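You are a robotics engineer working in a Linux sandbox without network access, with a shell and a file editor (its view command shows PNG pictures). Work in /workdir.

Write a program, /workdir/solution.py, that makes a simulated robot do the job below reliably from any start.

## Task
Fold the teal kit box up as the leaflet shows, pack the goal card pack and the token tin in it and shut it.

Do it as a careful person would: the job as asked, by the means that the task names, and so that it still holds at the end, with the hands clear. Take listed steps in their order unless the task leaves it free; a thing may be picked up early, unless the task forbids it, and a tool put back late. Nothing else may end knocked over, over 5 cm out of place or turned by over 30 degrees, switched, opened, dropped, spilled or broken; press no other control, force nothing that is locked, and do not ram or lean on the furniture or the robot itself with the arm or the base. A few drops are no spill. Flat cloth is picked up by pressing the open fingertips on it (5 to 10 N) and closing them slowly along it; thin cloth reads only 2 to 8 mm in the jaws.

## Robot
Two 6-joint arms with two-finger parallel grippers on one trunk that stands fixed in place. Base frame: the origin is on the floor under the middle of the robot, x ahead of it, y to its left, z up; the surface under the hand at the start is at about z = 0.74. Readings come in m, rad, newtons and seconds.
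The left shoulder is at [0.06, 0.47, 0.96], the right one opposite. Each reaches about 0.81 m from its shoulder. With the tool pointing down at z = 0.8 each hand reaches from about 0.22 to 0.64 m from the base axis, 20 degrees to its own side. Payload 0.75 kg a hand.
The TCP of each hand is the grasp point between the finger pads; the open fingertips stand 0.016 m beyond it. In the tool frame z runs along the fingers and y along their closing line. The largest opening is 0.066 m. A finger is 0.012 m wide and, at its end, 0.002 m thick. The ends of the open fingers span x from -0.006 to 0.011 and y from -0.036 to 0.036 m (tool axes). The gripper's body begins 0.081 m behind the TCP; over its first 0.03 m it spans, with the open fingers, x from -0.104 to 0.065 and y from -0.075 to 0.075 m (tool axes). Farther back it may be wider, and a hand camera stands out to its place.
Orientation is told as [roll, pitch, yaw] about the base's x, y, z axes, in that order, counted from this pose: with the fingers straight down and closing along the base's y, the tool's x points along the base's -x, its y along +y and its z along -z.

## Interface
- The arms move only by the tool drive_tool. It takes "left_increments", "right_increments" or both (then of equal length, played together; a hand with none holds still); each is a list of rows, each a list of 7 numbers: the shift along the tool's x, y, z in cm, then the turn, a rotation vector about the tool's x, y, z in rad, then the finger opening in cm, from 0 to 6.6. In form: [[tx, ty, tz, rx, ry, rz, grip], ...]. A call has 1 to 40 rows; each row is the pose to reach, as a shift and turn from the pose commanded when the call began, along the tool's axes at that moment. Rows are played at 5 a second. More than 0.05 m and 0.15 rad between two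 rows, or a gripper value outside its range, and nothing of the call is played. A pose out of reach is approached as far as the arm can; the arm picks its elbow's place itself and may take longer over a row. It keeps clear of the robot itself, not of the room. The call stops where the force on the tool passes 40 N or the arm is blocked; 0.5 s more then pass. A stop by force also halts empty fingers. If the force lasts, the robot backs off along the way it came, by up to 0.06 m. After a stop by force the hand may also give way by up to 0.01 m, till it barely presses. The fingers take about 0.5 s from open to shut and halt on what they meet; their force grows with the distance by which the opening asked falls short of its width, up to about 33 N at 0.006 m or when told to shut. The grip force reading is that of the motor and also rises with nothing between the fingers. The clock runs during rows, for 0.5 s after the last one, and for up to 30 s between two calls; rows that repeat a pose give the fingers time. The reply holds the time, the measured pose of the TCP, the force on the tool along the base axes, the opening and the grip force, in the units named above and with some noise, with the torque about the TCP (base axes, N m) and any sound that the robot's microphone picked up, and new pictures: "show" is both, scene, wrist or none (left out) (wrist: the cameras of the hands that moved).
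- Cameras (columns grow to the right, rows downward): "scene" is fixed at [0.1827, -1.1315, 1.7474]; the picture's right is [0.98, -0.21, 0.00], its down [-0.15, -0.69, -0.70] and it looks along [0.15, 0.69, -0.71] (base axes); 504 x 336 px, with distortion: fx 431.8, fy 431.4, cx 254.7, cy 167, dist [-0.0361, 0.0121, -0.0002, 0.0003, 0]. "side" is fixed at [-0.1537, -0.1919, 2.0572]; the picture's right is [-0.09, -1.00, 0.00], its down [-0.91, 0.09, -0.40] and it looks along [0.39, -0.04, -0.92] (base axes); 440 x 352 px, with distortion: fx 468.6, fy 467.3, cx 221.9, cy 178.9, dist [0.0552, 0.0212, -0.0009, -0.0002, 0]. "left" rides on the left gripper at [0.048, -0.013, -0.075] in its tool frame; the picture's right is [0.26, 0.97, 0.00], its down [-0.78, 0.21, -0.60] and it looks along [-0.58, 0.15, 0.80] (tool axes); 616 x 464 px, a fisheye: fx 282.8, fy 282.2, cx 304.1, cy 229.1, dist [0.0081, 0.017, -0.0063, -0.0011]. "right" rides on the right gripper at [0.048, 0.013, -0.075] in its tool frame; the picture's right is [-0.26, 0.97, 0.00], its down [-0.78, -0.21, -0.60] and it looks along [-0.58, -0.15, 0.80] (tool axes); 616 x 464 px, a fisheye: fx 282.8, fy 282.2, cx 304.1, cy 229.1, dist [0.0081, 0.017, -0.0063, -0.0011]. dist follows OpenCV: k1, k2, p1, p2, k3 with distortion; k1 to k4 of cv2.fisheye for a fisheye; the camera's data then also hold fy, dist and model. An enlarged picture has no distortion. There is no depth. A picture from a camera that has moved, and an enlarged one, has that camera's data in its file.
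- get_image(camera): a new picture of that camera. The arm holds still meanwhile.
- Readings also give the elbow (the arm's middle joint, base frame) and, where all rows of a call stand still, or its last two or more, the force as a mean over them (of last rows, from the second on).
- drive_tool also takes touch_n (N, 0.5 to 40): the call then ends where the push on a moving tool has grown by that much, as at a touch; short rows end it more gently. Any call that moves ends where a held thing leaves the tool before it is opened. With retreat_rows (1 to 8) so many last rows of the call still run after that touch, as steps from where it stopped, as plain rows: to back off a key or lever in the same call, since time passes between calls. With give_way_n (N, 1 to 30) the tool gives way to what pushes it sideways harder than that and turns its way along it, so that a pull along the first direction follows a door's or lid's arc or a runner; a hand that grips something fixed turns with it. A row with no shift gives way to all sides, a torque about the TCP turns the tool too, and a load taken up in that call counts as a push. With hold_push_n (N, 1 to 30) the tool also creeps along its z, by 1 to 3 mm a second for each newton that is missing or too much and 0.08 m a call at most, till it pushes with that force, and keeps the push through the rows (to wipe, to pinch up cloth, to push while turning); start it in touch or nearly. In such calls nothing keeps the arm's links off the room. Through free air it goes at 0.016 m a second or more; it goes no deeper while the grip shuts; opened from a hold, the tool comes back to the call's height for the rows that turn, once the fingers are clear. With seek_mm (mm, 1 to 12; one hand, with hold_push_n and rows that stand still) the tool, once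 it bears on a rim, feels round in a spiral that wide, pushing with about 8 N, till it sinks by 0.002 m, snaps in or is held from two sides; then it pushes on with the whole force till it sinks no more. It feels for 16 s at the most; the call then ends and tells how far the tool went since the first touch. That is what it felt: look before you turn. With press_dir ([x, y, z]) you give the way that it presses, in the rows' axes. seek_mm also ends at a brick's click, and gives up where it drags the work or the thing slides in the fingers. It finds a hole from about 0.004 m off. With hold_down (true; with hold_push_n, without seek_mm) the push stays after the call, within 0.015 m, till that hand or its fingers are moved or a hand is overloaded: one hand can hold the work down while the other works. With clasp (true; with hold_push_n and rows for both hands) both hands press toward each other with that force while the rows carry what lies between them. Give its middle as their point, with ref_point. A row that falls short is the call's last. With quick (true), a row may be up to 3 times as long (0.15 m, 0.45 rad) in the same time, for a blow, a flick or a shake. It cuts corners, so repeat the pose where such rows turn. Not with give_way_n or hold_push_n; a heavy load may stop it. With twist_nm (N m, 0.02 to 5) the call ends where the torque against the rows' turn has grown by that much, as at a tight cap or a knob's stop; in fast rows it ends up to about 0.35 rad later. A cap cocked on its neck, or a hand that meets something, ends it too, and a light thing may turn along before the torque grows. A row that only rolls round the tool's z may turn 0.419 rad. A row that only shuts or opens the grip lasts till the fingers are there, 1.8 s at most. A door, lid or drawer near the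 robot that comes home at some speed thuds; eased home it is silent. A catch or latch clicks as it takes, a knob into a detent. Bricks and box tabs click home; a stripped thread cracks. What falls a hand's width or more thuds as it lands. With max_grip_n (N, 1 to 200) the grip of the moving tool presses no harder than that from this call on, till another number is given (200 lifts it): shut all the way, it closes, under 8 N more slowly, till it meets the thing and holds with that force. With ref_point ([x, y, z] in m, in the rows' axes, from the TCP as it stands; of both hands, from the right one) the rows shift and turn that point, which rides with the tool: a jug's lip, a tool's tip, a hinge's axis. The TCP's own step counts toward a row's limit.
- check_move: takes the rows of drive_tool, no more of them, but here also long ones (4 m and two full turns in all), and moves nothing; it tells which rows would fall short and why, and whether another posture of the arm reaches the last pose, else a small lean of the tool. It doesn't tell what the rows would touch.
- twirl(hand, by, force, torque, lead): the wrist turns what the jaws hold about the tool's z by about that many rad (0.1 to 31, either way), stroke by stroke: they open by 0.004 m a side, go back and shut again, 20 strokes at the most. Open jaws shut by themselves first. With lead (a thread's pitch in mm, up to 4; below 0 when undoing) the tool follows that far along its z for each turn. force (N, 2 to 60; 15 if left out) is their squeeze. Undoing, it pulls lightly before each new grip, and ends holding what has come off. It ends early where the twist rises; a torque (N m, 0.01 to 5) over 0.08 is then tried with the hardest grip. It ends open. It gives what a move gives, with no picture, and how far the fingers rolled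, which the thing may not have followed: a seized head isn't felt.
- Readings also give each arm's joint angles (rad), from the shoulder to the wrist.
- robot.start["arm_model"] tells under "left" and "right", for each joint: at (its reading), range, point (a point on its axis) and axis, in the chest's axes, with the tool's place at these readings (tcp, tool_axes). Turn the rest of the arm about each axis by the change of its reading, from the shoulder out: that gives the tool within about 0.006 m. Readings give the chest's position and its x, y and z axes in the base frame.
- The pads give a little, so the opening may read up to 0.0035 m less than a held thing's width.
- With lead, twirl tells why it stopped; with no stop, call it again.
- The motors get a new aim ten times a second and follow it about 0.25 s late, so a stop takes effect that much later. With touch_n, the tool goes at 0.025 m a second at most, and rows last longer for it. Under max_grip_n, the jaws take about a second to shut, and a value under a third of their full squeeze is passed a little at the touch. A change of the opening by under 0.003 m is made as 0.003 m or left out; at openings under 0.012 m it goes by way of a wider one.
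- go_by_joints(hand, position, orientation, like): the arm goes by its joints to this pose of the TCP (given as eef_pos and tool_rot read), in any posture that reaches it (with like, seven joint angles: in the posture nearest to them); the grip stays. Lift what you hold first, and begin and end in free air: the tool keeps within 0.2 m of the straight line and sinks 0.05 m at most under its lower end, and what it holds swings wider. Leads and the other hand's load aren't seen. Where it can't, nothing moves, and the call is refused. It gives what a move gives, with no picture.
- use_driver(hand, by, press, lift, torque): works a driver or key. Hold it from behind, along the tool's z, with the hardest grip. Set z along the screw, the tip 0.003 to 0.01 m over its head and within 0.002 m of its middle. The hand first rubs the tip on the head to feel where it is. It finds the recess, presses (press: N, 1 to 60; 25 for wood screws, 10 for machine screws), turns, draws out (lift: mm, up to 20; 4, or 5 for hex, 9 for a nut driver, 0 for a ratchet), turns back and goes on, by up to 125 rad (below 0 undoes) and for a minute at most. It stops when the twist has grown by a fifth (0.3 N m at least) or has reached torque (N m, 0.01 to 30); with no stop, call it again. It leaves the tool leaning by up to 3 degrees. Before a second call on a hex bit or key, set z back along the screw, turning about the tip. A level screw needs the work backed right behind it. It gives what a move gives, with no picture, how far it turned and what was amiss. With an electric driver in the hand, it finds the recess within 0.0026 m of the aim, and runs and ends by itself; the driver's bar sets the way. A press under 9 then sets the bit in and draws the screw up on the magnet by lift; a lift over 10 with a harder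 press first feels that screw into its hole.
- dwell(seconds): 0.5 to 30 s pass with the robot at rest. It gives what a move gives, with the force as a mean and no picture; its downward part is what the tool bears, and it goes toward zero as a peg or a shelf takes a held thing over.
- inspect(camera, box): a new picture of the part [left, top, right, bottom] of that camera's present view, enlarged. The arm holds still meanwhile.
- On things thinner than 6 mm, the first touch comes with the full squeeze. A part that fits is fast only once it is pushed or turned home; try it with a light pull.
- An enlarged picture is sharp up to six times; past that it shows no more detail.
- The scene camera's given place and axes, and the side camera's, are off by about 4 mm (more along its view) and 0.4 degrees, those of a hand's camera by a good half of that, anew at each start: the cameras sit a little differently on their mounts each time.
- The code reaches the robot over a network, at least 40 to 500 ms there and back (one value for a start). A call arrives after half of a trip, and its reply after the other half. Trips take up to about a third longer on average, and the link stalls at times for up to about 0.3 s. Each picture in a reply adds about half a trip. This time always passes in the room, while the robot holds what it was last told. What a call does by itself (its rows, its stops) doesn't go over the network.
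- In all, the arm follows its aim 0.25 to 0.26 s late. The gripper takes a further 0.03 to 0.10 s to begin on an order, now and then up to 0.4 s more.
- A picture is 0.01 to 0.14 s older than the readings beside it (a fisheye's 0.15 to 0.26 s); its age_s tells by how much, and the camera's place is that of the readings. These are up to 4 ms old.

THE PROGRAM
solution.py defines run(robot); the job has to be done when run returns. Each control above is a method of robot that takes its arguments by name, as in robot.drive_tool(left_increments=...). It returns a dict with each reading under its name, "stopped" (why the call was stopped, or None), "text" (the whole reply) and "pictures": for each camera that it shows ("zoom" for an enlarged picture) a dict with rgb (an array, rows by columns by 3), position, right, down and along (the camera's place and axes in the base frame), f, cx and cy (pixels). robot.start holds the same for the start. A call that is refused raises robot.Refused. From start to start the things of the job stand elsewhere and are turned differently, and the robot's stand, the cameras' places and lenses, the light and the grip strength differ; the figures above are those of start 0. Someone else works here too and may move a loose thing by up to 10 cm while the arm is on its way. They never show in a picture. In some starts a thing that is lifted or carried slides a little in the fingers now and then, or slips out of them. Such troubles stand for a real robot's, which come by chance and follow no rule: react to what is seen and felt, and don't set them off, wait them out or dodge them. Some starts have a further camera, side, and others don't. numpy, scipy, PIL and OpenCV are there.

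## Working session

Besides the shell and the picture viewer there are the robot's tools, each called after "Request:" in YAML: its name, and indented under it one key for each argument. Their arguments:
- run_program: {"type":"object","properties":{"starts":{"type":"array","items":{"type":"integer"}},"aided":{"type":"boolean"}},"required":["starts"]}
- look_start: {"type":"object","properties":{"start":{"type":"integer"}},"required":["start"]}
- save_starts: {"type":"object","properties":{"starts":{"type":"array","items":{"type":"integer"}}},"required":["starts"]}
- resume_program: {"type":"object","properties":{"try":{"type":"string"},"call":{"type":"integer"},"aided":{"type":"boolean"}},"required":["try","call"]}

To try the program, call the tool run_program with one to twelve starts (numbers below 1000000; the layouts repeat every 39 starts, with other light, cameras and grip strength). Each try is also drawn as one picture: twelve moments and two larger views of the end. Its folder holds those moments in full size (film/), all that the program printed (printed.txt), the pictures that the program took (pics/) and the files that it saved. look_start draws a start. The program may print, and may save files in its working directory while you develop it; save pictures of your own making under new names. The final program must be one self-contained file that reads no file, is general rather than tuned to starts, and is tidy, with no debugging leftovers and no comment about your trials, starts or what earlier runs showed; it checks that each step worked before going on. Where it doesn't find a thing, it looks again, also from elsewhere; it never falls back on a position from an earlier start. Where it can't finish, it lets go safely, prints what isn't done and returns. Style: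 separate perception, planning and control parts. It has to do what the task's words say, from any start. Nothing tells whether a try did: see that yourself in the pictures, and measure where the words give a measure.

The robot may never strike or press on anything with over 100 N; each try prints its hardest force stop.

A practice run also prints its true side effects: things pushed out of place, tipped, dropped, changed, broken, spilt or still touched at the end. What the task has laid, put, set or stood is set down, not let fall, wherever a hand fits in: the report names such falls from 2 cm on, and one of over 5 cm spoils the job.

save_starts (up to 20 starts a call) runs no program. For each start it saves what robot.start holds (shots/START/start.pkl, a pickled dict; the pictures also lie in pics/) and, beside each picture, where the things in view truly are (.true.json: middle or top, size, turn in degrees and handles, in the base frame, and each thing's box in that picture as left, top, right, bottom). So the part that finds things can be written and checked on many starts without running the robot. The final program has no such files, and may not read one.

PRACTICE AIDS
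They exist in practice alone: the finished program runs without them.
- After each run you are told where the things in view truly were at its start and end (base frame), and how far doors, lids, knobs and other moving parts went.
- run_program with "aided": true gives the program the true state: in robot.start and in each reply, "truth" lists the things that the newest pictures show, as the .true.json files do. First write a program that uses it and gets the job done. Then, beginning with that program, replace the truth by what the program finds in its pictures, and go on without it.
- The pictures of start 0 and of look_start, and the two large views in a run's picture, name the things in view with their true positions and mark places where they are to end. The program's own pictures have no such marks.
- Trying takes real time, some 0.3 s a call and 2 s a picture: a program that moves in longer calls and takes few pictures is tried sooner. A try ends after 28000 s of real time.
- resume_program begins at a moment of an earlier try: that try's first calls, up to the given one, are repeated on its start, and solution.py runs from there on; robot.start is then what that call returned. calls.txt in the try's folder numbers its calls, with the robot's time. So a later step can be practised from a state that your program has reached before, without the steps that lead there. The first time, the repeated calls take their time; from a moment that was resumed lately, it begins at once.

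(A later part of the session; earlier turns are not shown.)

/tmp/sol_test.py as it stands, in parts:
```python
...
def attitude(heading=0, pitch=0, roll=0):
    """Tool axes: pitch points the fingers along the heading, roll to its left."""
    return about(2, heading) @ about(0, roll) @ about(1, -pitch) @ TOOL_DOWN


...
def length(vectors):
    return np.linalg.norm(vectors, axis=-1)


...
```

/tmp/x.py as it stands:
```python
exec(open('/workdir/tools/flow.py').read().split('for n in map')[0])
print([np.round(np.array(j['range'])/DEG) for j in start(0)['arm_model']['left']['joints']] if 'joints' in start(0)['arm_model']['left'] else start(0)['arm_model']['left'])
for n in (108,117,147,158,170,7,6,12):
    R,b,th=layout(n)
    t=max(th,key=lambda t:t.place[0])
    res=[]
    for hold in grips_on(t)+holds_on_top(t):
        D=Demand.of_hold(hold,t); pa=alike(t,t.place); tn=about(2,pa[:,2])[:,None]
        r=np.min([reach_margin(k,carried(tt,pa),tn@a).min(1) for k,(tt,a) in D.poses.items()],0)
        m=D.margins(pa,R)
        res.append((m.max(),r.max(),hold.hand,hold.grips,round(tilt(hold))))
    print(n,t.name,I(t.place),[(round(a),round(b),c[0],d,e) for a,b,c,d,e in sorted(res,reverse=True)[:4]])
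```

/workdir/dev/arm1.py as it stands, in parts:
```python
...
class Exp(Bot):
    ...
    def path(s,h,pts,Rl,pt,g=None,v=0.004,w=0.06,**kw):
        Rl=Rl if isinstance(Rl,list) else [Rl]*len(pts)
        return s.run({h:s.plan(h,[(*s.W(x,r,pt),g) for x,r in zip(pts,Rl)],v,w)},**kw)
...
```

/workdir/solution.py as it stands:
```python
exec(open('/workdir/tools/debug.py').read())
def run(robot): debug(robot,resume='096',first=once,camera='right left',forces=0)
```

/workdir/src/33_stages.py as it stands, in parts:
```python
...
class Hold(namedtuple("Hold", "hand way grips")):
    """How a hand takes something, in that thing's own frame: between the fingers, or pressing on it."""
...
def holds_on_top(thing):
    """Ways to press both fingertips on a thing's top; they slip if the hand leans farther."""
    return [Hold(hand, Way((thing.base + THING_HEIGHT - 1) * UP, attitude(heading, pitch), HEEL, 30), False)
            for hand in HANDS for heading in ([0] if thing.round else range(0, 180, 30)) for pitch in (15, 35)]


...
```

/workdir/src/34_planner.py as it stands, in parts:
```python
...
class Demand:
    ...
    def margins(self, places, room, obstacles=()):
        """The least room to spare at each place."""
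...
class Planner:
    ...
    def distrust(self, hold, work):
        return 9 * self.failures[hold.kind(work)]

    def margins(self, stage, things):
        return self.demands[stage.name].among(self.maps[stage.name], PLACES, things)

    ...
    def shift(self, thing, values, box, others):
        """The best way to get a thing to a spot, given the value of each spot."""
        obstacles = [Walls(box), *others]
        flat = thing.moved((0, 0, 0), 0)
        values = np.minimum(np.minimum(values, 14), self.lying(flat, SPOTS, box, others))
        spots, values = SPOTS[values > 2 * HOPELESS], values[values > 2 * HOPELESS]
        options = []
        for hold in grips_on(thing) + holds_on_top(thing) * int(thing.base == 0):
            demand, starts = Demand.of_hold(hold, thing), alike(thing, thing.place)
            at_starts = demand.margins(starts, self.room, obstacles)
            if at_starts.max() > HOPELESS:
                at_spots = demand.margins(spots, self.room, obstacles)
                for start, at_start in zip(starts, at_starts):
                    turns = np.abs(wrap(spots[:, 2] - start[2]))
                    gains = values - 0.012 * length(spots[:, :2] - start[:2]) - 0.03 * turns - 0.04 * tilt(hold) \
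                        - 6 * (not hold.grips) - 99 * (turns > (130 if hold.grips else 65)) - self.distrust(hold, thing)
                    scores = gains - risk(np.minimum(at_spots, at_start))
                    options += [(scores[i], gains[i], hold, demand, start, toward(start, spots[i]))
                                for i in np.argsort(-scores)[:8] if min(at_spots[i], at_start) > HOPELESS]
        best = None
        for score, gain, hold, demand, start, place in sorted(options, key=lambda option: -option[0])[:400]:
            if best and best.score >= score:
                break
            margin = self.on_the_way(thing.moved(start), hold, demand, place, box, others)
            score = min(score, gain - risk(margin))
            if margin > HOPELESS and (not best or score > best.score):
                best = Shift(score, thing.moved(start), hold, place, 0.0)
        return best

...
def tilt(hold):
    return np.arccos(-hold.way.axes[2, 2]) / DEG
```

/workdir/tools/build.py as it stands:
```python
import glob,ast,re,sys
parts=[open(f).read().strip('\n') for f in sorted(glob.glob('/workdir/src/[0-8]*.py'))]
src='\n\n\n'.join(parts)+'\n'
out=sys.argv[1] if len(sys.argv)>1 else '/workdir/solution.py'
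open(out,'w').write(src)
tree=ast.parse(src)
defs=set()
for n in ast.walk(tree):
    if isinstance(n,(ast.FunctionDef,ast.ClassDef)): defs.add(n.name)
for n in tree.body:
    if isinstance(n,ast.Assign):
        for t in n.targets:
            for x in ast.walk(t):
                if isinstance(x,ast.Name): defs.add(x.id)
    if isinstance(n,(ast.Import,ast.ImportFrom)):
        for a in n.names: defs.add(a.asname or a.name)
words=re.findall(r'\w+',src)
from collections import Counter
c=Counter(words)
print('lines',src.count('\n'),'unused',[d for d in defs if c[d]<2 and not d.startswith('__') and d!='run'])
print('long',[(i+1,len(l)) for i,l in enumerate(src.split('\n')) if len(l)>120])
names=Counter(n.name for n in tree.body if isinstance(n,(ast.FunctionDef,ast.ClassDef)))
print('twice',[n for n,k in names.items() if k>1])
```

```bash
cd /workdir && export OMP_NUM_THREADS=1; python3 - <<'E'
import sys; sys.path.insert(0,'/workdir/tools'); from sub import sub
sub('src/33_stages.py','''    """Ways to press both fingertips on a thing's top; they slip if the hand leans farther."""
    return [Hold(hand, Way((thing.base + THING_HEIGHT - 1) * UP, attitude(heading, pitch), HEEL, 30), False)
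            for hand in HANDS for heading in ([0] if thing.round else range(0, 180, 30)) for pitch in (15, 35)]
''','''    """Ways to press both fingertips on a thing's top, in its middle or short of that; leant farther, they slip."""
    def way(heading, pitch, short):
        at = -short * (thing.half - 15) * (cos(heading), sin(heading))
        return Way(vec(*at, thing.base + THING_HEIGHT - 1), attitude(heading, pitch), HEEL, 30)

    return [Hold(hand, way(heading, pitch, short), False) for hand in HANDS
            for heading in ([0] if thing.round else range(0, 180, 30)) for pitch, short in ((15, 0), (35, 0), (37, 1))]
''')
sub('src/34_planner.py','''                    gains = values - 0.012 * length(spots[:, :2] - start[:2]) - 0.03 * turns - 0.04 * tilt(hold) \\
                        - 6 * (not hold.grips) - 99 * (turns > (130 if hold.grips else 65)) - self.distrust(hold, thing)
''','''                    gains = values - 0.012 * length(spots[:, :2] - start[:2]) - 0.03 * turns - cost \\
                        - 99 * (turns > (130 if hold.grips else 65))
''')
sub('src/34_planner.py','''                at_spots = demand.margins(spots, self.room, obstacles)
                for start, at_start in zip(starts, at_starts):
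''','''                at_spots = demand.margins(spots, self.room, obstacles)
                cost = 0.04 * tilt(hold) + 6 * (not hold.grips) + 0.5 * length(hold.way.at[:2]) \\
                    + self.distrust(hold, thing)
                for start, at_start in zip(starts, at_starts):
''')
E
(python3 tools/flow.py 108 117 147 7 > /tmp/a.txt &  python3 tools/flow.py 158 170 6 12 > /tmp/b.txt; wait); cat /tmp/a.txt /tmp/b.txt; python3 /tmp/x.py | tail -8
```

```text
108 717 269 > 0 1 2> 3 4 5 6> 7> 8> 9>> 10> 11> 12 13 14 pack>[tl27]FAIL could not pack the box 12s
117 720 165 > 0> 1 2> 3 4> 5 6> 7 8> 9>> 10> 11> 12 13 14 pack>[gr0][tlP37m-6 54 8][tl14]> 16 10s
147 738 302 > 0> 1 2> 3 4 5 6> 7> 8> 9>> 10> 11> 12 13 14 pack>[tl14]FAIL could not pack the box 13s
7 700 180 > 0 1 2> 3 4 5> 6> 7> 8> 9>> 10> 11> 12 13 14 pack>[grP37 52 -14][gr0][tl27]> 16 10s
158 735 301 > 0> 1 2> 3 4 5> 6> 7> 8> 9>> 10> 11> 12 13 14 pack>[tl14]FAIL could not pack the box 13s
170 736 136 > 0 1 2>(h-3) 3 4 5> 6 7> 8 9>>> 10> 11> 12 13 14 pack>[tr27]FAIL could not pack the box 10s
6 705 210 > 0 1 2> 3 4 5> 6> 7> 8> 9>> 10> 11> 12 13 14 pack>[grP35 52 -14][gr0][tl27]> 16 10s
12 730 270 > 0 1 2> 3 4 5 6> 7> 8> 9>> 10> 11> 12 13 14 pack>[gl27 54 18][gl0][tr27]> 16 14s
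108 goal card pack 641 5 91 [(-23, -23, 'l', False, 37), (-33, -33, 'l', False, 15), (-33, -33, 'l', False, 15), (-33, -33, 'r', False, 15)]
117 token tin 644 40 59 [(1, 1, 'l', True, 50), (-6, -6, 'l', False, 37), (-16, -16, 'l', True, 40), (-33, -33, 'l', False, 15)]
147 goal card pack 659 13 7 [(-33, -33, 'l', False, 15), (-33, -33, 'l', False, 15), (-33, -33, 'l', False, 15), (-33, -33, 'l', False, 15)]
158 goal card pack 668 31 176 [(-33, -33, 'l', False, 15), (-33, -33, 'l', False, 15), (-33, -33, 'l', False, 15), (-33, -33, 'l', False, 15)]
170 goal card pack 656 25 -151 [(-13, -13, 'l', False, 37), (-33, -33, 'l', False, 15), (-33, -33, 'l', False, 15), (-33, -33, 'l', False, 15)]
7 goal card pack 629 -67 -169 [(13, 24, 'r', False, 37), (10, 10, 'r', False, 37), (0, 7, 'r', False, 35), (-7, -7, 'r', False, 35)]
6 goal card pack 624 -110 -146 [(27, 27, 'r', False, 37), (25, 27, 'r', False, 37), (17, 17, 'r', False, 35), (10, 30, 'r', False, 35)]
12 goal card pack 624 149 -155 [(47, 47, 'l', False, 37), (41, 41, 'l', False, 37), (35, 35, 'l', False, 35), (35, 35, 'l', False, 35)]
```

```bash
cd /workdir && export OMP_NUM_THREADS=1; cat tools/par.sh; bash tools/par.sh tools/flow.py | sort -n; cat tools/stub.py; python3 tools/build.py /tmp/sol.py; wc /tmp/sol.py
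```

```text
export OMP_NUM_THREADS=1 OPENBLAS_NUM_THREADS=1; (python $1 0 1 2 3 4 5 6 7 8 9 > /tmp/a.txt 2>&1 & python $1 10 11 12 13 14 15 16 17 18 19 > /tmp/b.txt 2>&1; wait); cat /tmp/a.txt /tmp/b.txt
0 640 225 > 0> 1 2> 3 4 5:m6> 6 7> 8> 9>>> 10>(h0) 11> 12 13 14 pack>[gr27][tl27] 16 5s
1 650 245 > 0> 1 2>(h-7) 3 4 5:m5> 6 7> 8>(h-1) 9>>> 10> 11> 12 13 14 pack>[grP35 52 -14][gr0][tl14] 16 9s
2 645 225 > 0> 1 2> 3 4> 5> 6> 7> 8> 9>>> 10> 11> 12 13 14 pack>[gr27][tl40] 16 6s
3 670 280 [gl40 60 6]> 0> 1 2> 3 4 5> 6 7> 8> 9>>> 10:m6>(h-6) 11> 12 13 14 pack>[gl40 46 -6][gr0][tl14] 16 13s
4 600 280 [tr50 30 -30][gr0 32 -40]> 0> 1 2> 3 4> 5>> 6> 7> 8>> 9>>> 10> 11> 12 13> 14 pack>[gr0][tr0] 16 8s
5 590 285 [tr50 28 -34][gr14m1 30 -44]> 0> 1 2>>>(h-7) 3 4>(h-5) 5:m6>> 6> 7> 8>> 9>>> 10:m-2> 11> 12 13> 14 pack>[gr0][tr14] 16 9s
6 705 210 > 0 1 2> 3 4 5> 6> 7> 8> 9>> 10> 11> 12 13 14 pack>[grP35 52 -14][gr0][tl27]> 16 11s
7 700 180 > 0 1 2> 3 4 5> 6> 7> 8> 9>> 10> 11> 12 13 14 pack>[grP37 52 -14][gr0][tl27]> 16 11s
8 595 290 [tl50 56 12][gr0 32 -36]> 0> 1 2> 3 4> 5:m6>> 6> 7> 8>> 9>>> 10:m0> 11> 12 13> 14 pack>[gr0][tl50m-5 46 14][tl0] 16 14s
9 595 345 [tl50 56 22][gl40 52 -6]> 0:m7> 1 2> 3 4>(sw2) 5:m2> 6> 7>(sw1)[glP37 54 -2]> 8:m2>(h-2) 9>(RM7)>> 10:m-5> 11> 12 13> 14 pack>[gl50m1 46 6][gl0][tl50m-4 46 22][tl0] 16 33s
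10 600 280 [gr27m-4 30 -30]> 0> 1 2>(h-4) 3 4>(h-6) 5> 6:m7 7> 8>(h-7) 9>>> 10:m5> 11> 12 13> 14 pack>[gr0][tl14] 16 6s
11 690 220 > 0 1 2> 3 4 5> 6 7> 8> 9>> 10> 11> 12 13 14 pack>[grP35 52 -14][gr0][tl27] 16 9s
12 730 270 > 0 1 2> 3 4 5 6> 7> 8> 9>> 10> 11> 12 13 14 pack>[gl27 54 18][gl0][tr27]> 16 15s
13 650 210 > 0> 1 2>(h-3) 3 4> 5> 6:m2> 7> 8:m6> 9>> 10:m7> 11> 12 13 14 pack>[gl40 52 14][gl0m-1][tr14] 16 22s
14 645 340 [tl50 58 14]>(h-8) 0> 1 2> 3 4 5:m6> 6> 7> 8> 9>>> 10:m7> 11> 12 13 14 pack>[glP35 48 10][gl14][tl14 50 6][tl14] 16 19s
15 650 275 [gr27 36 -34][tl27 58 10]> 0> 1 2> 3 4> 5> 6 7> 8> 9>>> 10> 11> 12 13 14 pack>[gr0][tl27 52 10][tl14] 16 13s
16 595 335 [gr14m-8 30 -32][tl50 54 -4]> 0> 1 2> 3 4> 5:m5> 6> 7> 8> 9>>> 10:m-1> 11> 12 13> 14 pack>[gr0][tl50m1 46 2][tl14] 16 14s
17 700 220 > 0 1 2> 3 4 5> 6 7> 8 9>>> 10> 11> 12 13 14 pack>[gr14][tr40 54 -8][tr14]> 16 12s
18 700 140 > 0 1 2> 3 4 5> 6 7> 8> 9>> 10> 11> 12 13 14 pack>[grP35 56 -22][gr0][tr14]> 16 13s
19 645 335 > 0> 1 2>(h-7) 3:m7 4:m7 5:m7> 6> 7> 8:m3>(h-4) 9>(h-4)>> 10:m5>(h0) 11> 12 13 14 pack>[glP14 50 12][gl14][tl14 50 24][tl14] 16 19s
exec(open('/workdir/tools/debug.py').read())
def run(robot): debug(robot)
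lines 2420 unused []
long []
twice []
  2420  14652 119780 /tmp/sol.py
```

```bash
cd /workdir && cp tools/stub.py solution.py && rm -rf /tmp/src_096 && cp -r src /tmp/src_096 && cat tools/debug.py && df -h /workdir | tail -1 && free -m
```

```text
exec(open('/workdir/tools/lib.py').read())
import copy,traceback,types
OPT=dict(truth_angles=False,stop=99,verbose=(),resume=None,first=None)
SHORT={'front wall':'fw','wall top':'wt','inner wall':'iw','back wall':'bw','lid':'lid','flap':'flap','far side':'Fs','near side':'Ns','far front ear':'Ffe','near front ear':'Nfe','far back ear':'Fbe','near back ear':'Nbe','far wing':'Fw','near wing':'Nw'}
def tname(h): return 'teal kit box '+h.replace('far','right').replace('near','left').replace('wing','lid wing').replace('flap','lid flap')
I=lambda a: ' '.join('%d'%round(x) for x in a)
class Spy:
    def __init__(s,r): s.r=r; s.start=r.start; s.Refused=r.Refused; s.T={}; s.age={}; s.n=0; s.t=r.start['t']; s.note(r.start)
    def note(s,r):
        s.t=r.get('t',s.t)
        for t in r.get('truth',[]): s.T[t['name']]=t; s.age[t['name']]=s.t
        for l in r.get('text','').split('\n'):
            if 'out of reach' in l: print('   !',s.t,l[:170])
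        odd=[k for k in r if not k.startswith(('left','right','chest')) and k not in('stopped','text','t','pictures','truth','heard','arm_model','taken','stops so far','head pan, tilt')]
        if odd and s.n: print('   keys',s.t,[(k[:60],str(r[k])[:60]) for k in odd])
        if r.get('heard'): print('   heard',s.t,str(r['heard'])[:80])
        return r
    def __getattr__(s,k):
        def f(**a): s.n+=1; return s.note(getattr(s.r,k)(**a))
        return f
    def angle(s,h,fresh=3): n=tname(h); return s.T[n]['now'] if n in s.T and s.t-s.age[n]<fresh else None
    def angles(s,hs,fresh=3): return ' '.join('%s=%s'%(SHORT[h],'?' if s.angle(h,fresh) is None else round(s.angle(h,fresh))) for h in hs)
    def box(s): b=s.T.get('teal kit box'); return '(%s z%d t%d)'%(I(place_of(b)),b['centre'][2]*1000-741,b['tilt']) if b else ''
_photograph,_look,_fold,_slide_box,_shift,_survey,_play,_track,_pack=Job.photograph,Job.look,Job.fold,Job.slide_box,Job.shift_thing,Job.survey,Hands.play,track_box,Job.pack
LOG=[]; PICS=[]
def photograph(s,*ways): P=_photograph(s,*ways); PICS.extend(P); return P
def track_box(views,guess,loose=(),*a,**k):
    R=JOB.hands.robot; true={h:R.angle(h,6) for h in HINGES}
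    LOG.append(dict(t=R.t,pics=[(h,dict(p,rgb=cv2.imencode('.png',np.asarray(p['rgb']))[1])) for h,p in PICS[-len(views):]],guess=guess.state.copy(),loose=list(loose),true=true,T=copy.deepcopy(R.T),before=JOB.box.state.copy())); del PICS[:-8]
    b=_track(views,guess,loose,*a,**k)
    bad=['%s=%d/%d'%(SHORT[h],b[h],true[h]) if true[h] is not None else '%s=%d'%(SHORT[h],b[h]) for h in HINGES if h in loose or (true[h] is not None and h not in b.held() and (abs(true[h]-b[h])>7.5 or abs(true[h]-guess[h])>9))]
    print('  %.0f see (%s) moved (%s) true%s'%(R.t,I(b.place),I(b.place-guess.place),R.box()),*bad,'s%d'%(100*teal_share(views,b)))
    if OPT['truth_angles']:
        b=b.folded({h:guess[h] if a is None else a for h,a in true.items()}); b=fit_box(views,b,np.r_[20,20,8,np.full(len(HINGES),.3)],(6,4,3,2)).box
    return b
_check=Job.check_box
def check_box(s,pictures):
    V=s.views(pictures); f=locate_box(V,s.box,108,14,2); a,b,d=teal_share(V,s.box),teal_share(V,f),length(f.place[:2]-s.box.place[:2])
    HOV.append((s.finished,s.box.state.copy(),[s.hands.robot.t],a,b,d,[teal_share(V,s.box.moved(s.box.place+(40*cos(k),40*sin(k),0))) for k in(0,90,180,270)]))
    if b-a>.05: print('  hover %d>%d d%d'%(100*a,100*b,d))
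    _check(s,pictures)
Job.check_box=check_box; HOV=[]
def mark(s,name):
    R=s.hands.robot; st=dict(box=s.box.state.copy(),room=tuple(s.room),things={n:(t.place,t.base) for n,t in s.things.items()},finished=s.finished,
        cal={h:vars(c) for h,c in s.calibrations.items()},arms={h:{k:tuple(v) if k=='command' else v for k,v in vars(a).items() if k!='calibration'} for h,a in s.hands.arms.items()},pose={h:tuple(p) for h,p in s.hands.pose.items()},extra={k:getattr(s,k) for k in getattr(s,'KEEP',())})
    MARKS[round(R.t,2)]=(name,copy.deepcopy(st)); save()
def save(all=False): pickle.dump(MARKS,open('marks.pkl','wb')); all and pickle.dump(HOV,open('hov.pkl','wb')); all and pickle.dump((LOG,{h:vars(c) for h,c in JOB.calibrations.items()}),open('looks.pkl','wb'))
def restore(s,st):
    s.box=Box(st['box']); s.room=Room(*st['room']); s.finished=st['finished']+OPT.get('shift',0); s.planner=Planner(s.room); vars(s).update(st['extra'])
    for n,(p,b) in st['things'].items(): s.things[n]=s.things[n].moved(p,b)
    for h in HANDS: vars(s.calibrations[h]).update(st['cal'][h]); vars(s.hands.arms[h]).update(st['arms'][h]); s.hands.pose[h]=Pose(*st['pose'][h]); a=s.hands.arms[h]; a.command=Pose(*a.command[:2],OPEN,np.zeros(3),TIP)
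class Enough(Exception): pass
def once(job):
    st=STAGES[job.finished]; job.hands.work=job.box; OPT['verbose']=(job.finished,); job.attempt(st.act,job.hands,0); job.look(st.expected(job.box),st.goals)
def staged(f):
    def g(s,stages):
        mark(s,'%d %s'%(s.finished,stages[0].name))
        if s.finished>=OPT['stop']: raise Enough
        print('%d %s'%(s.finished,stages[0].name)); f(s,stages)
    return g
_act=Stage.act
def act(s,hands,more=0):
    if isinstance(hands,Hands): mark(JOB,'%d act'%JOB.finished); print('  act m%d more %d'%(JOB.planner.margin(s,JOB.box.place,JOB.loose_things()),more)); hands.verbose=list(dict.fromkeys(list(s.goals)+OPT.get('watch',[]))) if JOB.finished in OPT['verbose'] else None
    try: return _act(s,hands,more)
    finally: hands.verbose=None
def play(s,paths,**o):
    v=getattr(s,'verbose',None)
    try: _play(s,paths,**o)
    finally:
        R=s.robot; TR.write('%d %.1f %s '%(R.n,R.t,next((f.name for f in traceback.extract_stack()[::-1] if f.name not in('play','move','go','travel','approach','g','<lambda>')),''))+' '.join('%s(%s)e(%s)f(%s)w%d F(%s)g%d'%(h[0],I(s.aim(h)),I(s.tip(h)-s.aim(h)),I(s.pose[h].force@s.work.axes),s.width(h),I(vec(*s.reply[h+'_force'])@s.work.axes),s.reply[h+'_finger_force']) for h in paths)+(' STOP '+s.reply['stopped'][:32] if s.reply.get('stopped') else '')+'\n')
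        if v:
            R=s.robot; [R.get_image(camera=c) for c in OPT.get('camera',RIGHT).split()]; b=R.T.get('teal kit box')
            print('    %.1f'%R.t,*['%s(%s)e(%s)f(%s)w%d'%(h[0],I(s.aim(h)),I(s.tip(h)-s.aim(h)),I(s.pose[h].force@s.work.axes),s.width(h))+OPT.get('forces',0)*(' F(%s)g%d'%(I(vec(*s.reply[h+'_force'])@s.work.axes),s.reply[h+'_finger_force'])) for h in paths],R.angles(v,1.5),R.box())
def slide_box(s,place,*a): print('  slide to (%s)'%I(place)); return _slide_box(s,place,*a)
def loud(f,key):
    def g(hands,*a,**k):
        hands.verbose=OPT.get('watch',['lid']) if key in OPT['verbose'] and isinstance(hands,Hands) else None
        try: return f(hands,*a,**k)
        finally: hands.verbose=None
    return g
slide,transfer,tow=loud(slide,'slide'),loud(transfer,'transfer'),loud(tow,'tow')
def shift_thing(s,x):
    mark(s,'%d shift'%s.finished); print('  %s %s %s p%d (%s)>(%s) m%d'%(x.thing.name,x.hold.hand,'grip' if x.hold.grips else 'press',tilt(x.hold),I(x.thing.place),I(x.place),x.score)); _shift(s,x)
    t=s.things[x.thing.name]; T=s.hands.robot.T.get(t.name); print('   now (%s) own (%s)'%(I(t.place),I(s.box.to_own(t.origin))),'true (%s) z%d'%(I(place_of(T)),T['centre'][2]*1000-749) if T else '')
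def survey(s): _survey(s); print('%.0f room'%s.hands.robot.t,I(s.room),'box',I(s.box.place),s.hands.robot.box(),*['(%s)'%I(t.place) for t in s.things.values()])
Job.photograph,Job.fold,Job.pack,Job.slide_box,Job.shift_thing,Job.survey,Hands.play,Stage.act=photograph,staged(_fold),staged(_pack),slide_box,shift_thing,survey,play,act
def debug(robot,**opt):
    global JOB,MARKS,TR
    TR=open('trace.txt','w',buffering=1)
    OPT.update(opt); sys.stdout=open('out.txt','w',buffering=1); R=Spy(robot); MARKS={}; t0=time.time()
    if R.t>1:
        import glob; here=np.r_[tuple(tool_pose(R.start,h)[0] for h in HANDS)]
        Ms=[pickle.load(open(f,'rb')) for r in OPT['resume'].split() for f in glob.glob('/workdir/runs/%s*/marks.pkl'%r)]
        off=lambda M,t: abs(t-R.t)+length(np.r_[tuple(M[t][1]['pose'][h][0] for h in HANDS)]-here)/200
        M,k=min(((M,t) for M in Ms for t in M),key=lambda p:off(*p)); assert abs(k-R.t)<.6,(k,R.t)
        R.start=dict(R.start,pictures=start(0)['pictures']); JOB=Job(R); restore(JOB,M[k][1]); MARKS={t:v for t,v in M.items() if t<=k}
    else: JOB=Job(R)
    try: (OPT['first'] or Job.work)(JOB); print('DONE')
    except Enough: pass
    except Exception as e: print('EXC',repr(e)[:300],[(f.name,f.lineno) for f in traceback.extract_tb(e.__traceback__)][1:])
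    save(True); print('t %.0f wall %.0f cpu %.0f calls %d'%(R.t,time.time()-t0,time.process_time(),R.n))
/dev/vda        252G   13G   69G  16% /
               total        used        free      shared  buff/cache   available
Mem:            3984         379        3240          13         609        3605
Swap:              0           0           0
```

Request:
run_program:
  starts: [43,44,52,41,54,48,84,87,81,85]
  aided: true

```text
start 43: the program ran to its end; ended at 1268 s after 460 calls; force stops 2, the hardest at 44 N; side effects: none; picture: runs/099_start43/film.png
truly, at the start (base frame, m): teal kit box middle [0.291, 0.011, 0.741], turned 30.0 degrees; goal card pack middle [0.482, -0.078, 0.749], turned 2.0 degrees; teal kit box inside top [0.29, 0.012, 0.743], turned 30.0 degrees; token tin middle [0.456, 0.125, 0.749], turned -113.0 degrees; teal kit box right back ear middle [0.337, 0.144, 0.741], turned to 0.0 degrees (shut 90.0, open 0.0); teal kit box right lid wing middle [0.283, 0.218, 0.741], turned to 0.0 degrees (shut 90.0, open 0.0); teal kit box right side middle [0.383, 0.063, 0.741], turned to 0.0 degrees (shut 90.0, open 0.0); teal kit box back wall middle [0.245, 0.092, 0.741], turned to -0.0 degrees (shut 90.0, open 0.0); teal kit box lid middle [0.202, 0.169, 0.741], turned to 0.0 degrees (shut 90.0, open 0.0); teal kit box right front ear middle [0.43, -0.02, 0.741], turned to -0.0 degrees (shut 90.0, open 0.0); teal kit box lid flap middle [0.16, 0.241, 0.741], turned to 0.0 degrees (shut 90.0, open 0.0); teal kit box left front ear middle [0.247, -0.124, 0.741], turned to -0.0 degrees (shut 90.0, open 0.0); teal kit box front wall middle [0.337, -0.07, 0.741], turned to -0.0 degrees (shut 90.0, open 0.0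); teal kit box wall top middle [0.35, -0.092, 0.741], turned to 0.0 degrees (shut 90.0, open 0.0); teal kit box left side middle [0.199, -0.041, 0.741], turned to 0.0 degrees (shut 90.0, open 0.0); teal kit box inner wall middle [0.362, -0.113, 0.741], turned to 0.0 degrees (shut 90.0, open 0.0)
truly, at the end (base frame, m): teal kit box middle [0.304, 0.024, 0.741], turned 5.0 degrees; goal card pack middle [0.337, 0.027, 0.752], turned 5.0 degrees; teal kit box inside top [0.304, 0.025, 0.743], turned 5.0 degrees; token tin middle [0.266, 0.021, 0.752], turned 42.0 degrees; teal kit box wall top middle [0.311, -0.045, 0.785], turned to 80.2 degrees (shut 90.0, open 0.0); teal kit box front wall middle [0.311, -0.048, 0.763], turned to 89.4 degrees (shut 90.0, open 0.0); teal kit box inner wall middle [0.31, -0.041, 0.764], turned to 98.7 degrees (shut 90.0, open 0.0); teal kit box right front ear middle [0.367, -0.039, 0.763], turned to 89.5 degrees (shut 90.0, open 0.0); teal kit box lid flap middle [0.31, -0.036, 0.764], turned to 85.2 degrees (shut 90.0, open 0.0); teal kit box right back ear middle [0.357, 0.097, 0.763], turned to 89.3 degrees (shut 90.0, open 0.0); teal kit box lid middle [0.304, 0.031, 0.783], turned to 94.4 degrees (shut 90.0, open 0.0); teal kit box back wall middle [0.298, 0.096, 0.763], turned to 87.2 degrees (shut 90.0, open 0.0); teal kit box left front ear middle [0.254, -0.05, 0.763], turned to 89.5 degrees (shut 90.0, open 0.0); teal kit box right lid wing middle [0.384, 0.036, 0.766], turned to 87.5 degrees (shut 90.0, open 0.0); teal kit box right side middle [0.388, 0.031, 0.763], turned to 89.6 degrees (shut 90.0, open 0.0); teal kit box left back ear middle [0.238, 0.086, 0.763], turned to 89.3 degrees (shut 90.0, open 0.0)
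truly, parts that move: teal kit box right back ear turns from 90 (shut) to 0 (open) degrees: 0 at the start, -26.9 to 159.5 on the way, 89.3 at the end; teal kit box right lid wing turns from 90 (shut) to 0 (open) degrees: 0 at the start, 0 to 165.8 on the way, 87.5 at the end; teal kit box right side turns from 90 (shut) to 0 (open) degrees: 0 at the start, 0 to 145.9 on the way, 89.6 at the end; teal kit box back wall turns from 90 (shut) to 0 (open) degrees: -0 at the start, -2.3 to 90.6 on the way, 87.2 at the end; teal kit box lid turns from 90 (shut) to 0 (open) degrees: 0 at the start, 0 to 94.5 on the way, 94.4 at the end; teal kit box right front ear turns from 90 (shut) to 0 (open) degrees: -0 at the start, -22.6 to 148.4 on the way, 89.5 at the end; teal kit box lid flap turns from 90 (shut) to 0 (open) degrees: 0 at the start, 0 to 129.4 on the way, 85.2 at the end; teal kit box left front ear turns from 90 (shut) to 0 (open) degrees: -0 at the start, -16 to 146.5 on the way, 89.5 at the end

start 44: the program ran to its end; ended at 1476 s after 462 calls; force stops 0; side effects: none; picture: runs/099_start44/film.png
truly, at the start (base frame, m): teal kit box middle [0.251, 0.018, 0.741], turned -11.0 degrees; goal card pack middle [0.485, -0.062, 0.749], turned -56.0 degrees; teal kit box inside top [0.251, 0.02, 0.743], turned -11.0 degrees; token tin middle [0.443, 0.092, 0.749], turned -137.0 degrees; teal kit box right front ear middle [0.336, -0.096, 0.741], turned to -0.0 degrees (shut 90.0, open 0.0); teal kit box right side middle [0.354, -0.002, 0.741], turned to 0.0 degrees (shut 90.0, open 0.0); teal kit box wall top middle [0.228, -0.098, 0.741], turned to -0.0 degrees (shut 90.0, open 0.0); teal kit box inner wall middle [0.223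, -0.122, 0.741], turned to 0.0 degrees (shut 90.0, open 0.0); teal kit box front wall middle [0.233, -0.074, 0.741], turned to -0.0 degrees (shut 90.0, open 0.0); teal kit box lid middle [0.285, 0.196, 0.741], turned to -0.0 degrees (shut 90.0, open 0.0); teal kit box right lid wing middle [0.38, 0.18, 0.741], turned to 0.0 degrees (shut 90.0, open 0.0); teal kit box back wall middle [0.268, 0.109, 0.741], turned to -0.0 degrees (shut 90.0, open 0.0); teal kit box right back ear middle [0.372, 0.089, 0.741], turned to 0.0 degrees (shut 90.0, open 0.0); box leaflet middle [0.469, -0.407, 0.873], turned -89.0 degrees; teal kit box lid flap middle [0.301, 0.278, 0.741], turned to 0.0 degrees (shut 90.0, open 0.0); teal kit box left lid wing middle [0.192, 0.217, 0.741], turned to 0.0 degrees (shut 90.0, open 0.0)
truly, at the end (base frame, m): teal kit box middle [0.303, 0.005, 0.741], turned 8.0 degrees; goal card pack middle [0.328, 0.005, 0.752], turned -172.0 degrees; teal kit box inside top [0.302, 0.006, 0.743], turned 8.0 degrees; token tin middle [0.264, -0.001, 0.752], turned -98.0 degrees; teal kit box wall top middle [0.312, -0.063, 0.785], turned to 83.3 degrees (shut 90.0, open 0.0); teal kit box front wall middle [0.313, -0.067, 0.763], turned to 89.4 degrees (shut 90.0, open 0.0); teal kit box inner wall middle [0.312, -0.059, 0.764], turned to 95.7 degrees (shut 90.0, open 0.0); teal kit box right front ear middle [0.369, -0.055, 0.763], turned to 89.5 degrees (shut 90.0, open 0.0); teal kit box lid flap middle [0.311, -0.055, 0.761], turned to 84.0 degrees (shut 90.0, open 0.0); teal kit box right back ear middle [0.352, 0.081, 0.763], turned to 89.3 degrees (shut 90.0, open 0.0); teal kit box left front ear middle [0.256, -0.071, 0.763], turned to 89.5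 degrees (shut 90.0, open 0.0); teal kit box lid middle [0.302, 0.012, 0.781], turned to 95.5 degrees (shut 90.0, open 0.0); teal kit box back wall middle [0.292, 0.076, 0.763], turned to 87.3 degrees (shut 90.0, open 0.0); teal kit box right lid wing middle [0.381, 0.021, 0.765], turned to 89.6 degrees (shut 90.0, open 0.0); teal kit box right side middle [0.386, 0.017, 0.763], turned to 89.7 degrees (shut 90.0, open 0.0); teal kit box left back ear middle [0.234, 0.064, 0.763], turned to 89.4 degrees (shut 90.0, open 0.0)
truly, parts that move: teal kit box right front ear turns from 90 (shut) to 0 (open) degrees: -0 at the start, -20.8 to 148.4 on the way, 89.5 at the end; teal kit box right side turns from 90 (shut) to 0 (open) degrees: 0 at the start, 0 to 145.2 on the way, 89.7 at the end; teal kit box wall top turns from 90 (shut) to 0 (open) degrees: -0 at the start, -0.2 to 83.4 on the way, 83.3 at the end; teal kit box inner wall turns from 90 (shut) to 0 (open) degrees: 0 at the start, 0 to 125.3 on the way, 95.7 at the end; teal kit box front wall turns from 90 (shut) to 0 (open) degrees: -0 at the start, -2.6 to 92 on the way, 89.4 at the end; teal kit box lid turns from 90 (shut) to 0 (open) degrees: -0 at the start, -0 to 95.5 on the way, 95.5 at the end; teal kit box right lid wing turns from 90 (shut) to 0 (open) degrees: 0 at the start, 0 to 171.4 on the way, 89.6 at the end; teal kit box back wall turns from 90 (shut) to 0 (open) degrees: -0 at the start, -2.5 to 90.6 on the way, 87.3 at the end

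start 52: the program ran to its end; ended at 1258 s after 445 calls; force stops 1, the hardest at 40 N; side effects: none; picture: runs/099_start52/film.png
truly, at the start (base frame, m): teal kit box middle [0.318, -0.037, 0.741], turned -9.0 degrees; goal card pack middle [0.572, 0.099, 0.749], turned 31.0 degrees; teal kit box inside top [0.318, -0.035, 0.743], turned -9.0 degrees; token tin middle [0.529, -0.065, 0.749], turned 79.0 degrees; teal kit box front wall middle [0.303, -0.129, 0.741], turned to -0.0 degrees (shut 90.0, open 0.0); teal kit box wall top middle [0.3, -0.154, 0.741], turned to -0.0 degrees (shut 90.0, open 0.0); teal kit box inner wall middle [0.296, -0.178, 0.741], turned to 0.0 degrees (shut 90.0, open 0.0); teal kit box right front ear middle [0.407, -0.148, 0.741], turned to -0.0 degrees (shut 90.0, open 0.0); teal kit box right side middle [0.422, -0.053, 0.741], turned to 0.0 degrees (shut 90.0, open 0.0); teal kit box left back ear middle [0.229, 0.071, 0.741], turned to 0.0 degrees (shut 90.0, open 0.0); teal kit box back wall middle [0.333, 0.055, 0.741], turned to -0.0 degrees (shut 90.0, open 0.0); teal kit box left front ear middle [0.199, -0.114, 0.741], turned to -0.0 degrees (shut 90.0, open 0.0); teal kit box left lid wing middle [0.253, 0.16, 0.741], turned to 0.0 degrees (shut 90.0, open 0.0); teal kit box lid middle [0.347, 0.142, 0.741], turned to -0.0 degrees (shut 90.0, open 0.0); teal kit box left side middle [0.214, -0.02, 0.741], turned to 0.0 degrees (shut 90.0, open 0.0); teal kit box right back ear middle [0.437, 0.038, 0.741], turned to 0.0 degrees (shut 90.0, open 0.0)
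truly, at the end (base frame, m): teal kit box middle [0.31, 0.038, 0.741], turned -1.0 degrees; goal card pack middle [0.337, 0.036, 0.752], turned 178.0 degrees; teal kit box inside top [0.31, 0.04, 0.743], turned -1.0 degrees; token tin middle [0.271, 0.035, 0.752], turned -162.0 degrees; teal kit box wall top middle [0.308, -0.03, 0.785], turned to 79.5 degrees (shut 90.0, open 0.0); teal kit box right front ear middle [0.365, -0.031, 0.763], turned to 89.5 degrees (shut 90.0, open 0.0); teal kit box inner wall middle [0.308, -0.027, 0.765], turned to 99.4 degrees (shut 90.0, open 0.0); teal kit box front wall middle [0.308, -0.034, 0.763], turned to 89.4 degrees (shut 90.0, open 0.0); teal kit box lid flap middle [0.309, -0.022, 0.762], turned to 84.4 degrees (shut 90.0, open 0.0); teal kit box back wall middle [0.311, 0.111, 0.763], turned to 87.2 degrees (shut 90.0, open 0.0); teal kit box right back ear middle [0.371, 0.105, 0.763], turned to 89.5 degrees (shut 90.0, open 0.0); teal kit box lid middle [0.31, 0.045, 0.782], turned to 95.2 degrees (shut 90.0, open 0.0); teal kit box left front ear middle [0.251, -0.029, 0.763], turned to 89.5 degrees (shut 90.0, open 0.0); teal kit box right lid wing middle [0.389, 0.042, 0.765], turned to 90.6 degrees (shut 90.0, open 0.0); teal kit box right side middle [0.394, 0.037, 0.763], turned to 89.6 degrees (shut 90.0, open 0.0); teal kit box left back ear middle [0.251, 0.108, 0.763], turned to 89.6 degrees (shut 90.0, open 0.0)
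truly, parts that move: teal kit box front wall turns from 90 (shut) to 0 (open) degrees: -0 at the start, -3.2 to 91.2 on the way, 89.4 at the end; teal kit box wall top turns from 90 (shut) to 0 (open) degrees: -0 at the start, -0.3 to 79.6 on the way, 79.5 at the end; teal kit box inner wall turns from 90 (shut) to 0 (open) degrees: 0 at the start, 0 to 124.4 on the way, 99.4 at the end; teal kit box right front ear turns from 90 (shut) to 0 (open) degrees: -0 at the start, -19.9 to 151.5 on the way, 89.5 at the end; teal kit box right side turns from 90 (shut) to 0 (open) degrees: 0 at the start, 0 to 144.3 on the way, 89.6 at the end; teal kit box left back ear turns from 90 (shut) to 0 (open) degrees: 0 at the start, -22.3 to 160 on the way, 89.6 at the end; teal kit box back wall turns from 90 (shut) to 0 (open) degrees: -0 at the start, -2.4 to 90.6 on the way, 87.2 at the end; teal kit box left front ear turns from 90 (shut) to 0 (open) degrees: -0 at the start, -16.3 to 148.9 on the way, 89.5 at the end

start 41: the program ran to its end; ended at 1108 s after 406 calls; force stops 2, the hardest at 40 N; side effects: none; picture: runs/099_start41/film.png
truly, at the start (base frame, m): teal kit box middle [0.32, 0.034, 0.741], turned -37.0 degrees; goal card pack middle [0.571, -0.126, 0.749], turned -87.0 degrees; teal kit box inside top [0.321, 0.035, 0.743], turned -37.0 degrees; token tin middle [0.547, -0.004, 0.749], turned -156.0 degrees; hub disc middle [0.35, -0.9, 0.745], turned -90.0 degrees; teal kit box left side middle [0.235, 0.098, 0.741], turned to 0.0 degrees (shut 90.0, open 0.0); teal kit box left back ear middle [0.291, 0.171, 0.741], turned to 0.0 degrees (shut 90.0, open 0.0); wheel leaflet middle [0.529, -0.915, 0.873], turned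 -90.0 degrees; red wedge middle [0.235, -0.929, 0.757], turned 90.0 degrees; teal kit box back wall middle [0.376, 0.108, 0.741], turned to -0.0 degrees (shut 90.0, open 0.0); teal kit box left front ear middle [0.178, 0.021, 0.741], turned to -0.0 degrees (shut 90.0, open 0.0); teal kit box front wall middle [0.263, -0.041, 0.741], turned to -0.0 degrees (shut 90.0, open 0.0); teal kit box left lid wing middle [0.354, 0.238, 0.741], turned to 0.0 degrees (shut 90.0, open 0.0); box leaflet middle [0.529, -0.475, 0.873], turned -90.0 degrees; teal kit box wall top middle [0.248, -0.06, 0.741], turned to -0.0 degrees (shut 90.0, open 0.0); teal kit box lid middle [0.429, 0.179, 0.741], turned to -0.0 degrees (shut 90.0, open 0.0)
truly, at the end (base frame, m): teal kit box middle [0.305, 0.041, 0.741], turned 0.0 degrees; goal card pack middle [0.329, 0.041, 0.752], turned -1.0 degrees; teal kit box inside top [0.305, 0.043, 0.743], turned 0.0 degrees; token tin middle [0.266, 0.043, 0.752], turned 47.0 degrees; teal kit box wall top middle [0.304, -0.028, 0.785], turned to 84.3 degrees (shut 90.0, open 0.0); teal kit box right front ear middle [0.361, -0.028, 0.763], turned to 89.5 degrees (shut 90.0, open 0.0); teal kit box front wall middle [0.304, -0.031, 0.763], turned to 89.3 degrees (shut 90.0, open 0.0); teal kit box inner wall middle [0.304, -0.024, 0.764], turned to 94.7 degrees (shut 90.0, open 0.0); teal kit box lid flap middle [0.304, -0.019, 0.762], turned to 84.4 degrees (shut 90.0, open 0.0); teal kit box back wall middle [0.305, 0.114, 0.763], turned to 87.3 degrees (shut 90.0, open 0.0); teal kit box right back ear middle [0.365, 0.109, 0.763], turned to 89.5 degrees (shut 90.0, open 0.0); teal kit box lid middle [0.305, 0.048, 0.782], turned to 95.2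 degrees (shut 90.0, open 0.0); teal kit box right lid wing middle [0.385, 0.045, 0.765], turned to 89.4 degrees (shut 90.0, open 0.0); teal kit box left back ear middle [0.246, 0.11, 0.763], turned to 89.3 degrees (shut 90.0, open 0.0); teal kit box right side middle [0.389, 0.04, 0.763], turned to 89.6 degrees (shut 90.0, open 0.0); teal kit box left lid wing middle [0.225, 0.046, 0.765], turned to 89.7 degrees (shut 90.0, open 0.0)
truly, parts that move: teal kit box left side turns from 90 (shut) to 0 (open) degrees: 0 at the start, 0 to 142.8 on the way, 89.6 at the end; teal kit box left back ear turns from 90 (shut) to 0 (open) degrees: 0 at the start, -20.8 to 158 on the way, 89.3 at the end; teal kit box back wall turns from 90 (shut) to 0 (open) degrees: -0 at the start, -1.6 to 90.6 on the way, 87.3 at the end; teal kit box left front ear turns from 90 (shut) to 0 (open) degrees: -0 at the start, -16.2 to 148.8 on the way, 89.5 at the end; teal kit box front wall turns from 90 (shut) to 0 (open) degrees: -0 at the start, -2.7 to 91.1 on the way, 89.3 at the end; teal kit box left lid wing turns from 90 (shut) to 0 (open) degrees: 0 at the start, 0 to 172 on the way, 89.7 at the end; teal kit box wall top turns from 90 (shut) to 0 (open) degrees: -0 at the start, -0.1 to 85.1 on the way, 84.3 at the end; teal kit box lid turns from 90 (shut) to 0 (open) degrees: -0 at the start, -0 to 95.2 on the way, 95.2 at the end

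start 54: the program ran to its end; ended at 1232 s after 418 calls; force stops 0; side effects: none; picture: runs/099_start54/film.png
truly, at the start (base frame, m): teal kit box middle [0.303, -0.032, 0.741], turned 12.0 degrees; goal card pack middle [0.526, -0.07, 0.749], turned 84.0 degrees; teal kit box inside top [0.303, -0.03, 0.743], turned 12.0 degrees; token tin middle [0.477, 0.193, 0.749], turned 107.0 degrees; teal kit box front wall middle [0.322, -0.123, 0.741], turned to -0.0 degrees (shut 90.0, open 0.0); teal kit box wall top middle [0.327, -0.148, 0.741], turned to -0.0 degrees (shut 90.0, open 0.0); teal kit box inner wall middle [0.332, -0.172, 0.741], turned to 0.0 degrees (shut 90.0, open 0.0); teal kit box right lid wing middle [0.36, 0.168, 0.741], turned to 0.0 degrees (shut 90.0, open 0.0); teal kit box right front ear middle [0.426, -0.104, 0.741], turned to -0.0 degrees (shut 90.0, open 0.0); teal kit box left front ear middle [0.219, -0.146, 0.741], turned to -0.0 degrees (shut 90.0, open 0.0); teal kit box right side middle [0.407, -0.011, 0.741], turned to 0.0 degrees (shut 90.0, open 0.0); teal kit box lid middle [0.267, 0.146, 0.741], turned to 0.0 degrees (shut 90.0, open 0.0); teal kit box left side middle [0.2, -0.053, 0.741], turned to 0.0 degrees (shut 90.0, open 0.0); teal kit box lid flap middle [0.25, 0.228, 0.741], turned to 0.0 degrees (shut 90.0, open 0.0); teal kit box right back ear middle [0.388, 0.08, 0.741], turned to 0.0 degrees (shut 90.0, open 0.0); teal kit box back wall middle [0.285, 0.06, 0.741], turned to -0.0 degrees (shut 90.0, open 0.0)
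truly, at the end (base frame, m): teal kit box middle [0.299, 0.042, 0.741], turned -1.0 degrees; goal card pack middle [0.325, 0.04, 0.752], turned -1.0 degrees; teal kit box inside top [0.299, 0.043, 0.743], turned -1.0 degrees; token tin middle [0.258, 0.044, 0.752], turned 14.0 degrees; teal kit box wall top middle [0.298, -0.027, 0.785], turned to 82.1 degrees (shut 90.0, open 0.0); teal kit box front wall middle [0.298, -0.03, 0.763], turned to 89.4 degrees (shut 90.0, open 0.0); teal kit box inner wall middle [0.298, -0.023, 0.764], turned to 96.8 degrees (shut 90.0, open 0.0); teal kit box lid flap middle [0.298, -0.019, 0.761], turned to 84.0 degrees (shut 90.0, open 0.0); teal kit box right back ear middle [0.36, 0.109, 0.763], turned to 89.5 degrees (shut 90.0, open 0.0); teal kit box back wall middle [0.3, 0.114, 0.763], turned to 87.3 degrees (shut 90.0, open 0.0); teal kit box lid middle [0.299, 0.049, 0.781], turned to 95.6 degrees (shut 90.0, open 0.0); teal kit box left front ear middle [0.241, -0.026, 0.763], turned to 89.5 degrees (shut 90.0, open 0.0); teal kit box right side middle [0.383, 0.04, 0.763], turned to 89.7 degrees (shut 90.0, open 0.0); teal kit box right lid wing middle [0.379, 0.045, 0.765], turned to 88.1 degrees (shut 90.0, open 0.0); teal kit box left back ear middle [0.24, 0.111, 0.763], turned to 89.3 degrees (shut 90.0, open 0.0); teal kit box left lid wing middle [0.22, 0.048, 0.765], turned to 92.5 degrees (shut 90.0, open 0.0)
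truly, parts that move: teal kit box front wall turns from 90 (shut) to 0 (open) degrees: -0 at the start, -3.6 to 91.3 on the way, 89.4 at the end; teal kit box wall top turns from 90 (shut) to 0 (open) degrees: -0 at the start, -0.1 to 82.4 on the way, 82.1 at the end; teal kit box inner wall turns from 90 (shut) to 0 (open) degrees: 0 at the start, 0 to 124.7 on the way, 96.8 at the end; teal kit box right lid wing turns from 90 (shut) to 0 (open) degrees: 0 at the start, 0 to 169.1 on the way, 88.1 at the end; teal kit box right front ear turns from 90 (shut) to 0 (open) degrees: -0 at the start, -21.1 to 143.9 on the way, 89.5 at the end; teal kit box left front ear turns from 90 (shut) to 0 (open) degrees: -0 at the start, -16.8 to 148.8 on the way, 89.5 at the end; teal kit box right side turns from 90 (shut) to 0 (open) degrees: 0 at the start, 0 to 143.6 on the way, 89.7 at the end; teal kit box lid turns from 90 (shut) to 0 (open) degrees: 0 at the start, 0 to 95.6 on the way, 95.6 at the end

start 48: the program ran to its end; ended at 308 s after 103 calls; force stops 0; side effects: none; picture: runs/099_start48/film.png
truly, at the start (base frame, m): teal kit box middle [0.279, 0.116, 0.741], turned 17.0 degrees; goal card pack middle [0.518, 0.02, 0.749], turned -123.0 degrees; teal kit box inside top [0.278, 0.118, 0.743], turned 17.0 degrees; token tin middle [0.437, 0.2, 0.749], turned -169.0 degrees; teal kit box inner wall middle [0.319, -0.02, 0.741], turned to -0.0 degrees (shut 90.0, open 0.0); teal kit box wall top middle [0.312, 0.003, 0.741], turned to -0.0 degrees (shut 90.0, open 0.0); teal kit box front wall middle [0.305, 0.027, 0.741], turned to -0.0 degrees (shut 90.0, open 0.0); teal kit box right front ear middle [0.407, 0.055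, 0.741], turned to -0.0 degrees (shut 90.0, open 0.0); teal kit box left front ear middle [0.205, -0.005, 0.741], turned to -0.0 degrees (shut 90.0, open 0.0); teal kit box right side middle [0.38, 0.146, 0.741], turned to 0.0 degrees (shut 90.0, open 0.0); teal kit box right lid wing middle [0.318, 0.32, 0.741], turned to 0.0 degrees (shut 90.0, open 0.0); teal kit box right back ear middle [0.353, 0.235, 0.741], turned to 0.0 degrees (shut 90.0, open 0.0); teal kit box left side middle [0.177, 0.086, 0.741], turned to 0.0 degrees (shut 90.0, open 0.0); teal kit box back wall middle [0.252, 0.206, 0.741], turned to -0.0 degrees (shut 90.0, open 0.0); teal kit box lid middle [0.227, 0.29, 0.741], turned to -0.0 degrees (shut 90.0, open 0.0); teal kit box lid flap middle [0.203, 0.37, 0.741], turned to -0.0 degrees (shut 90.0, open 0.0)
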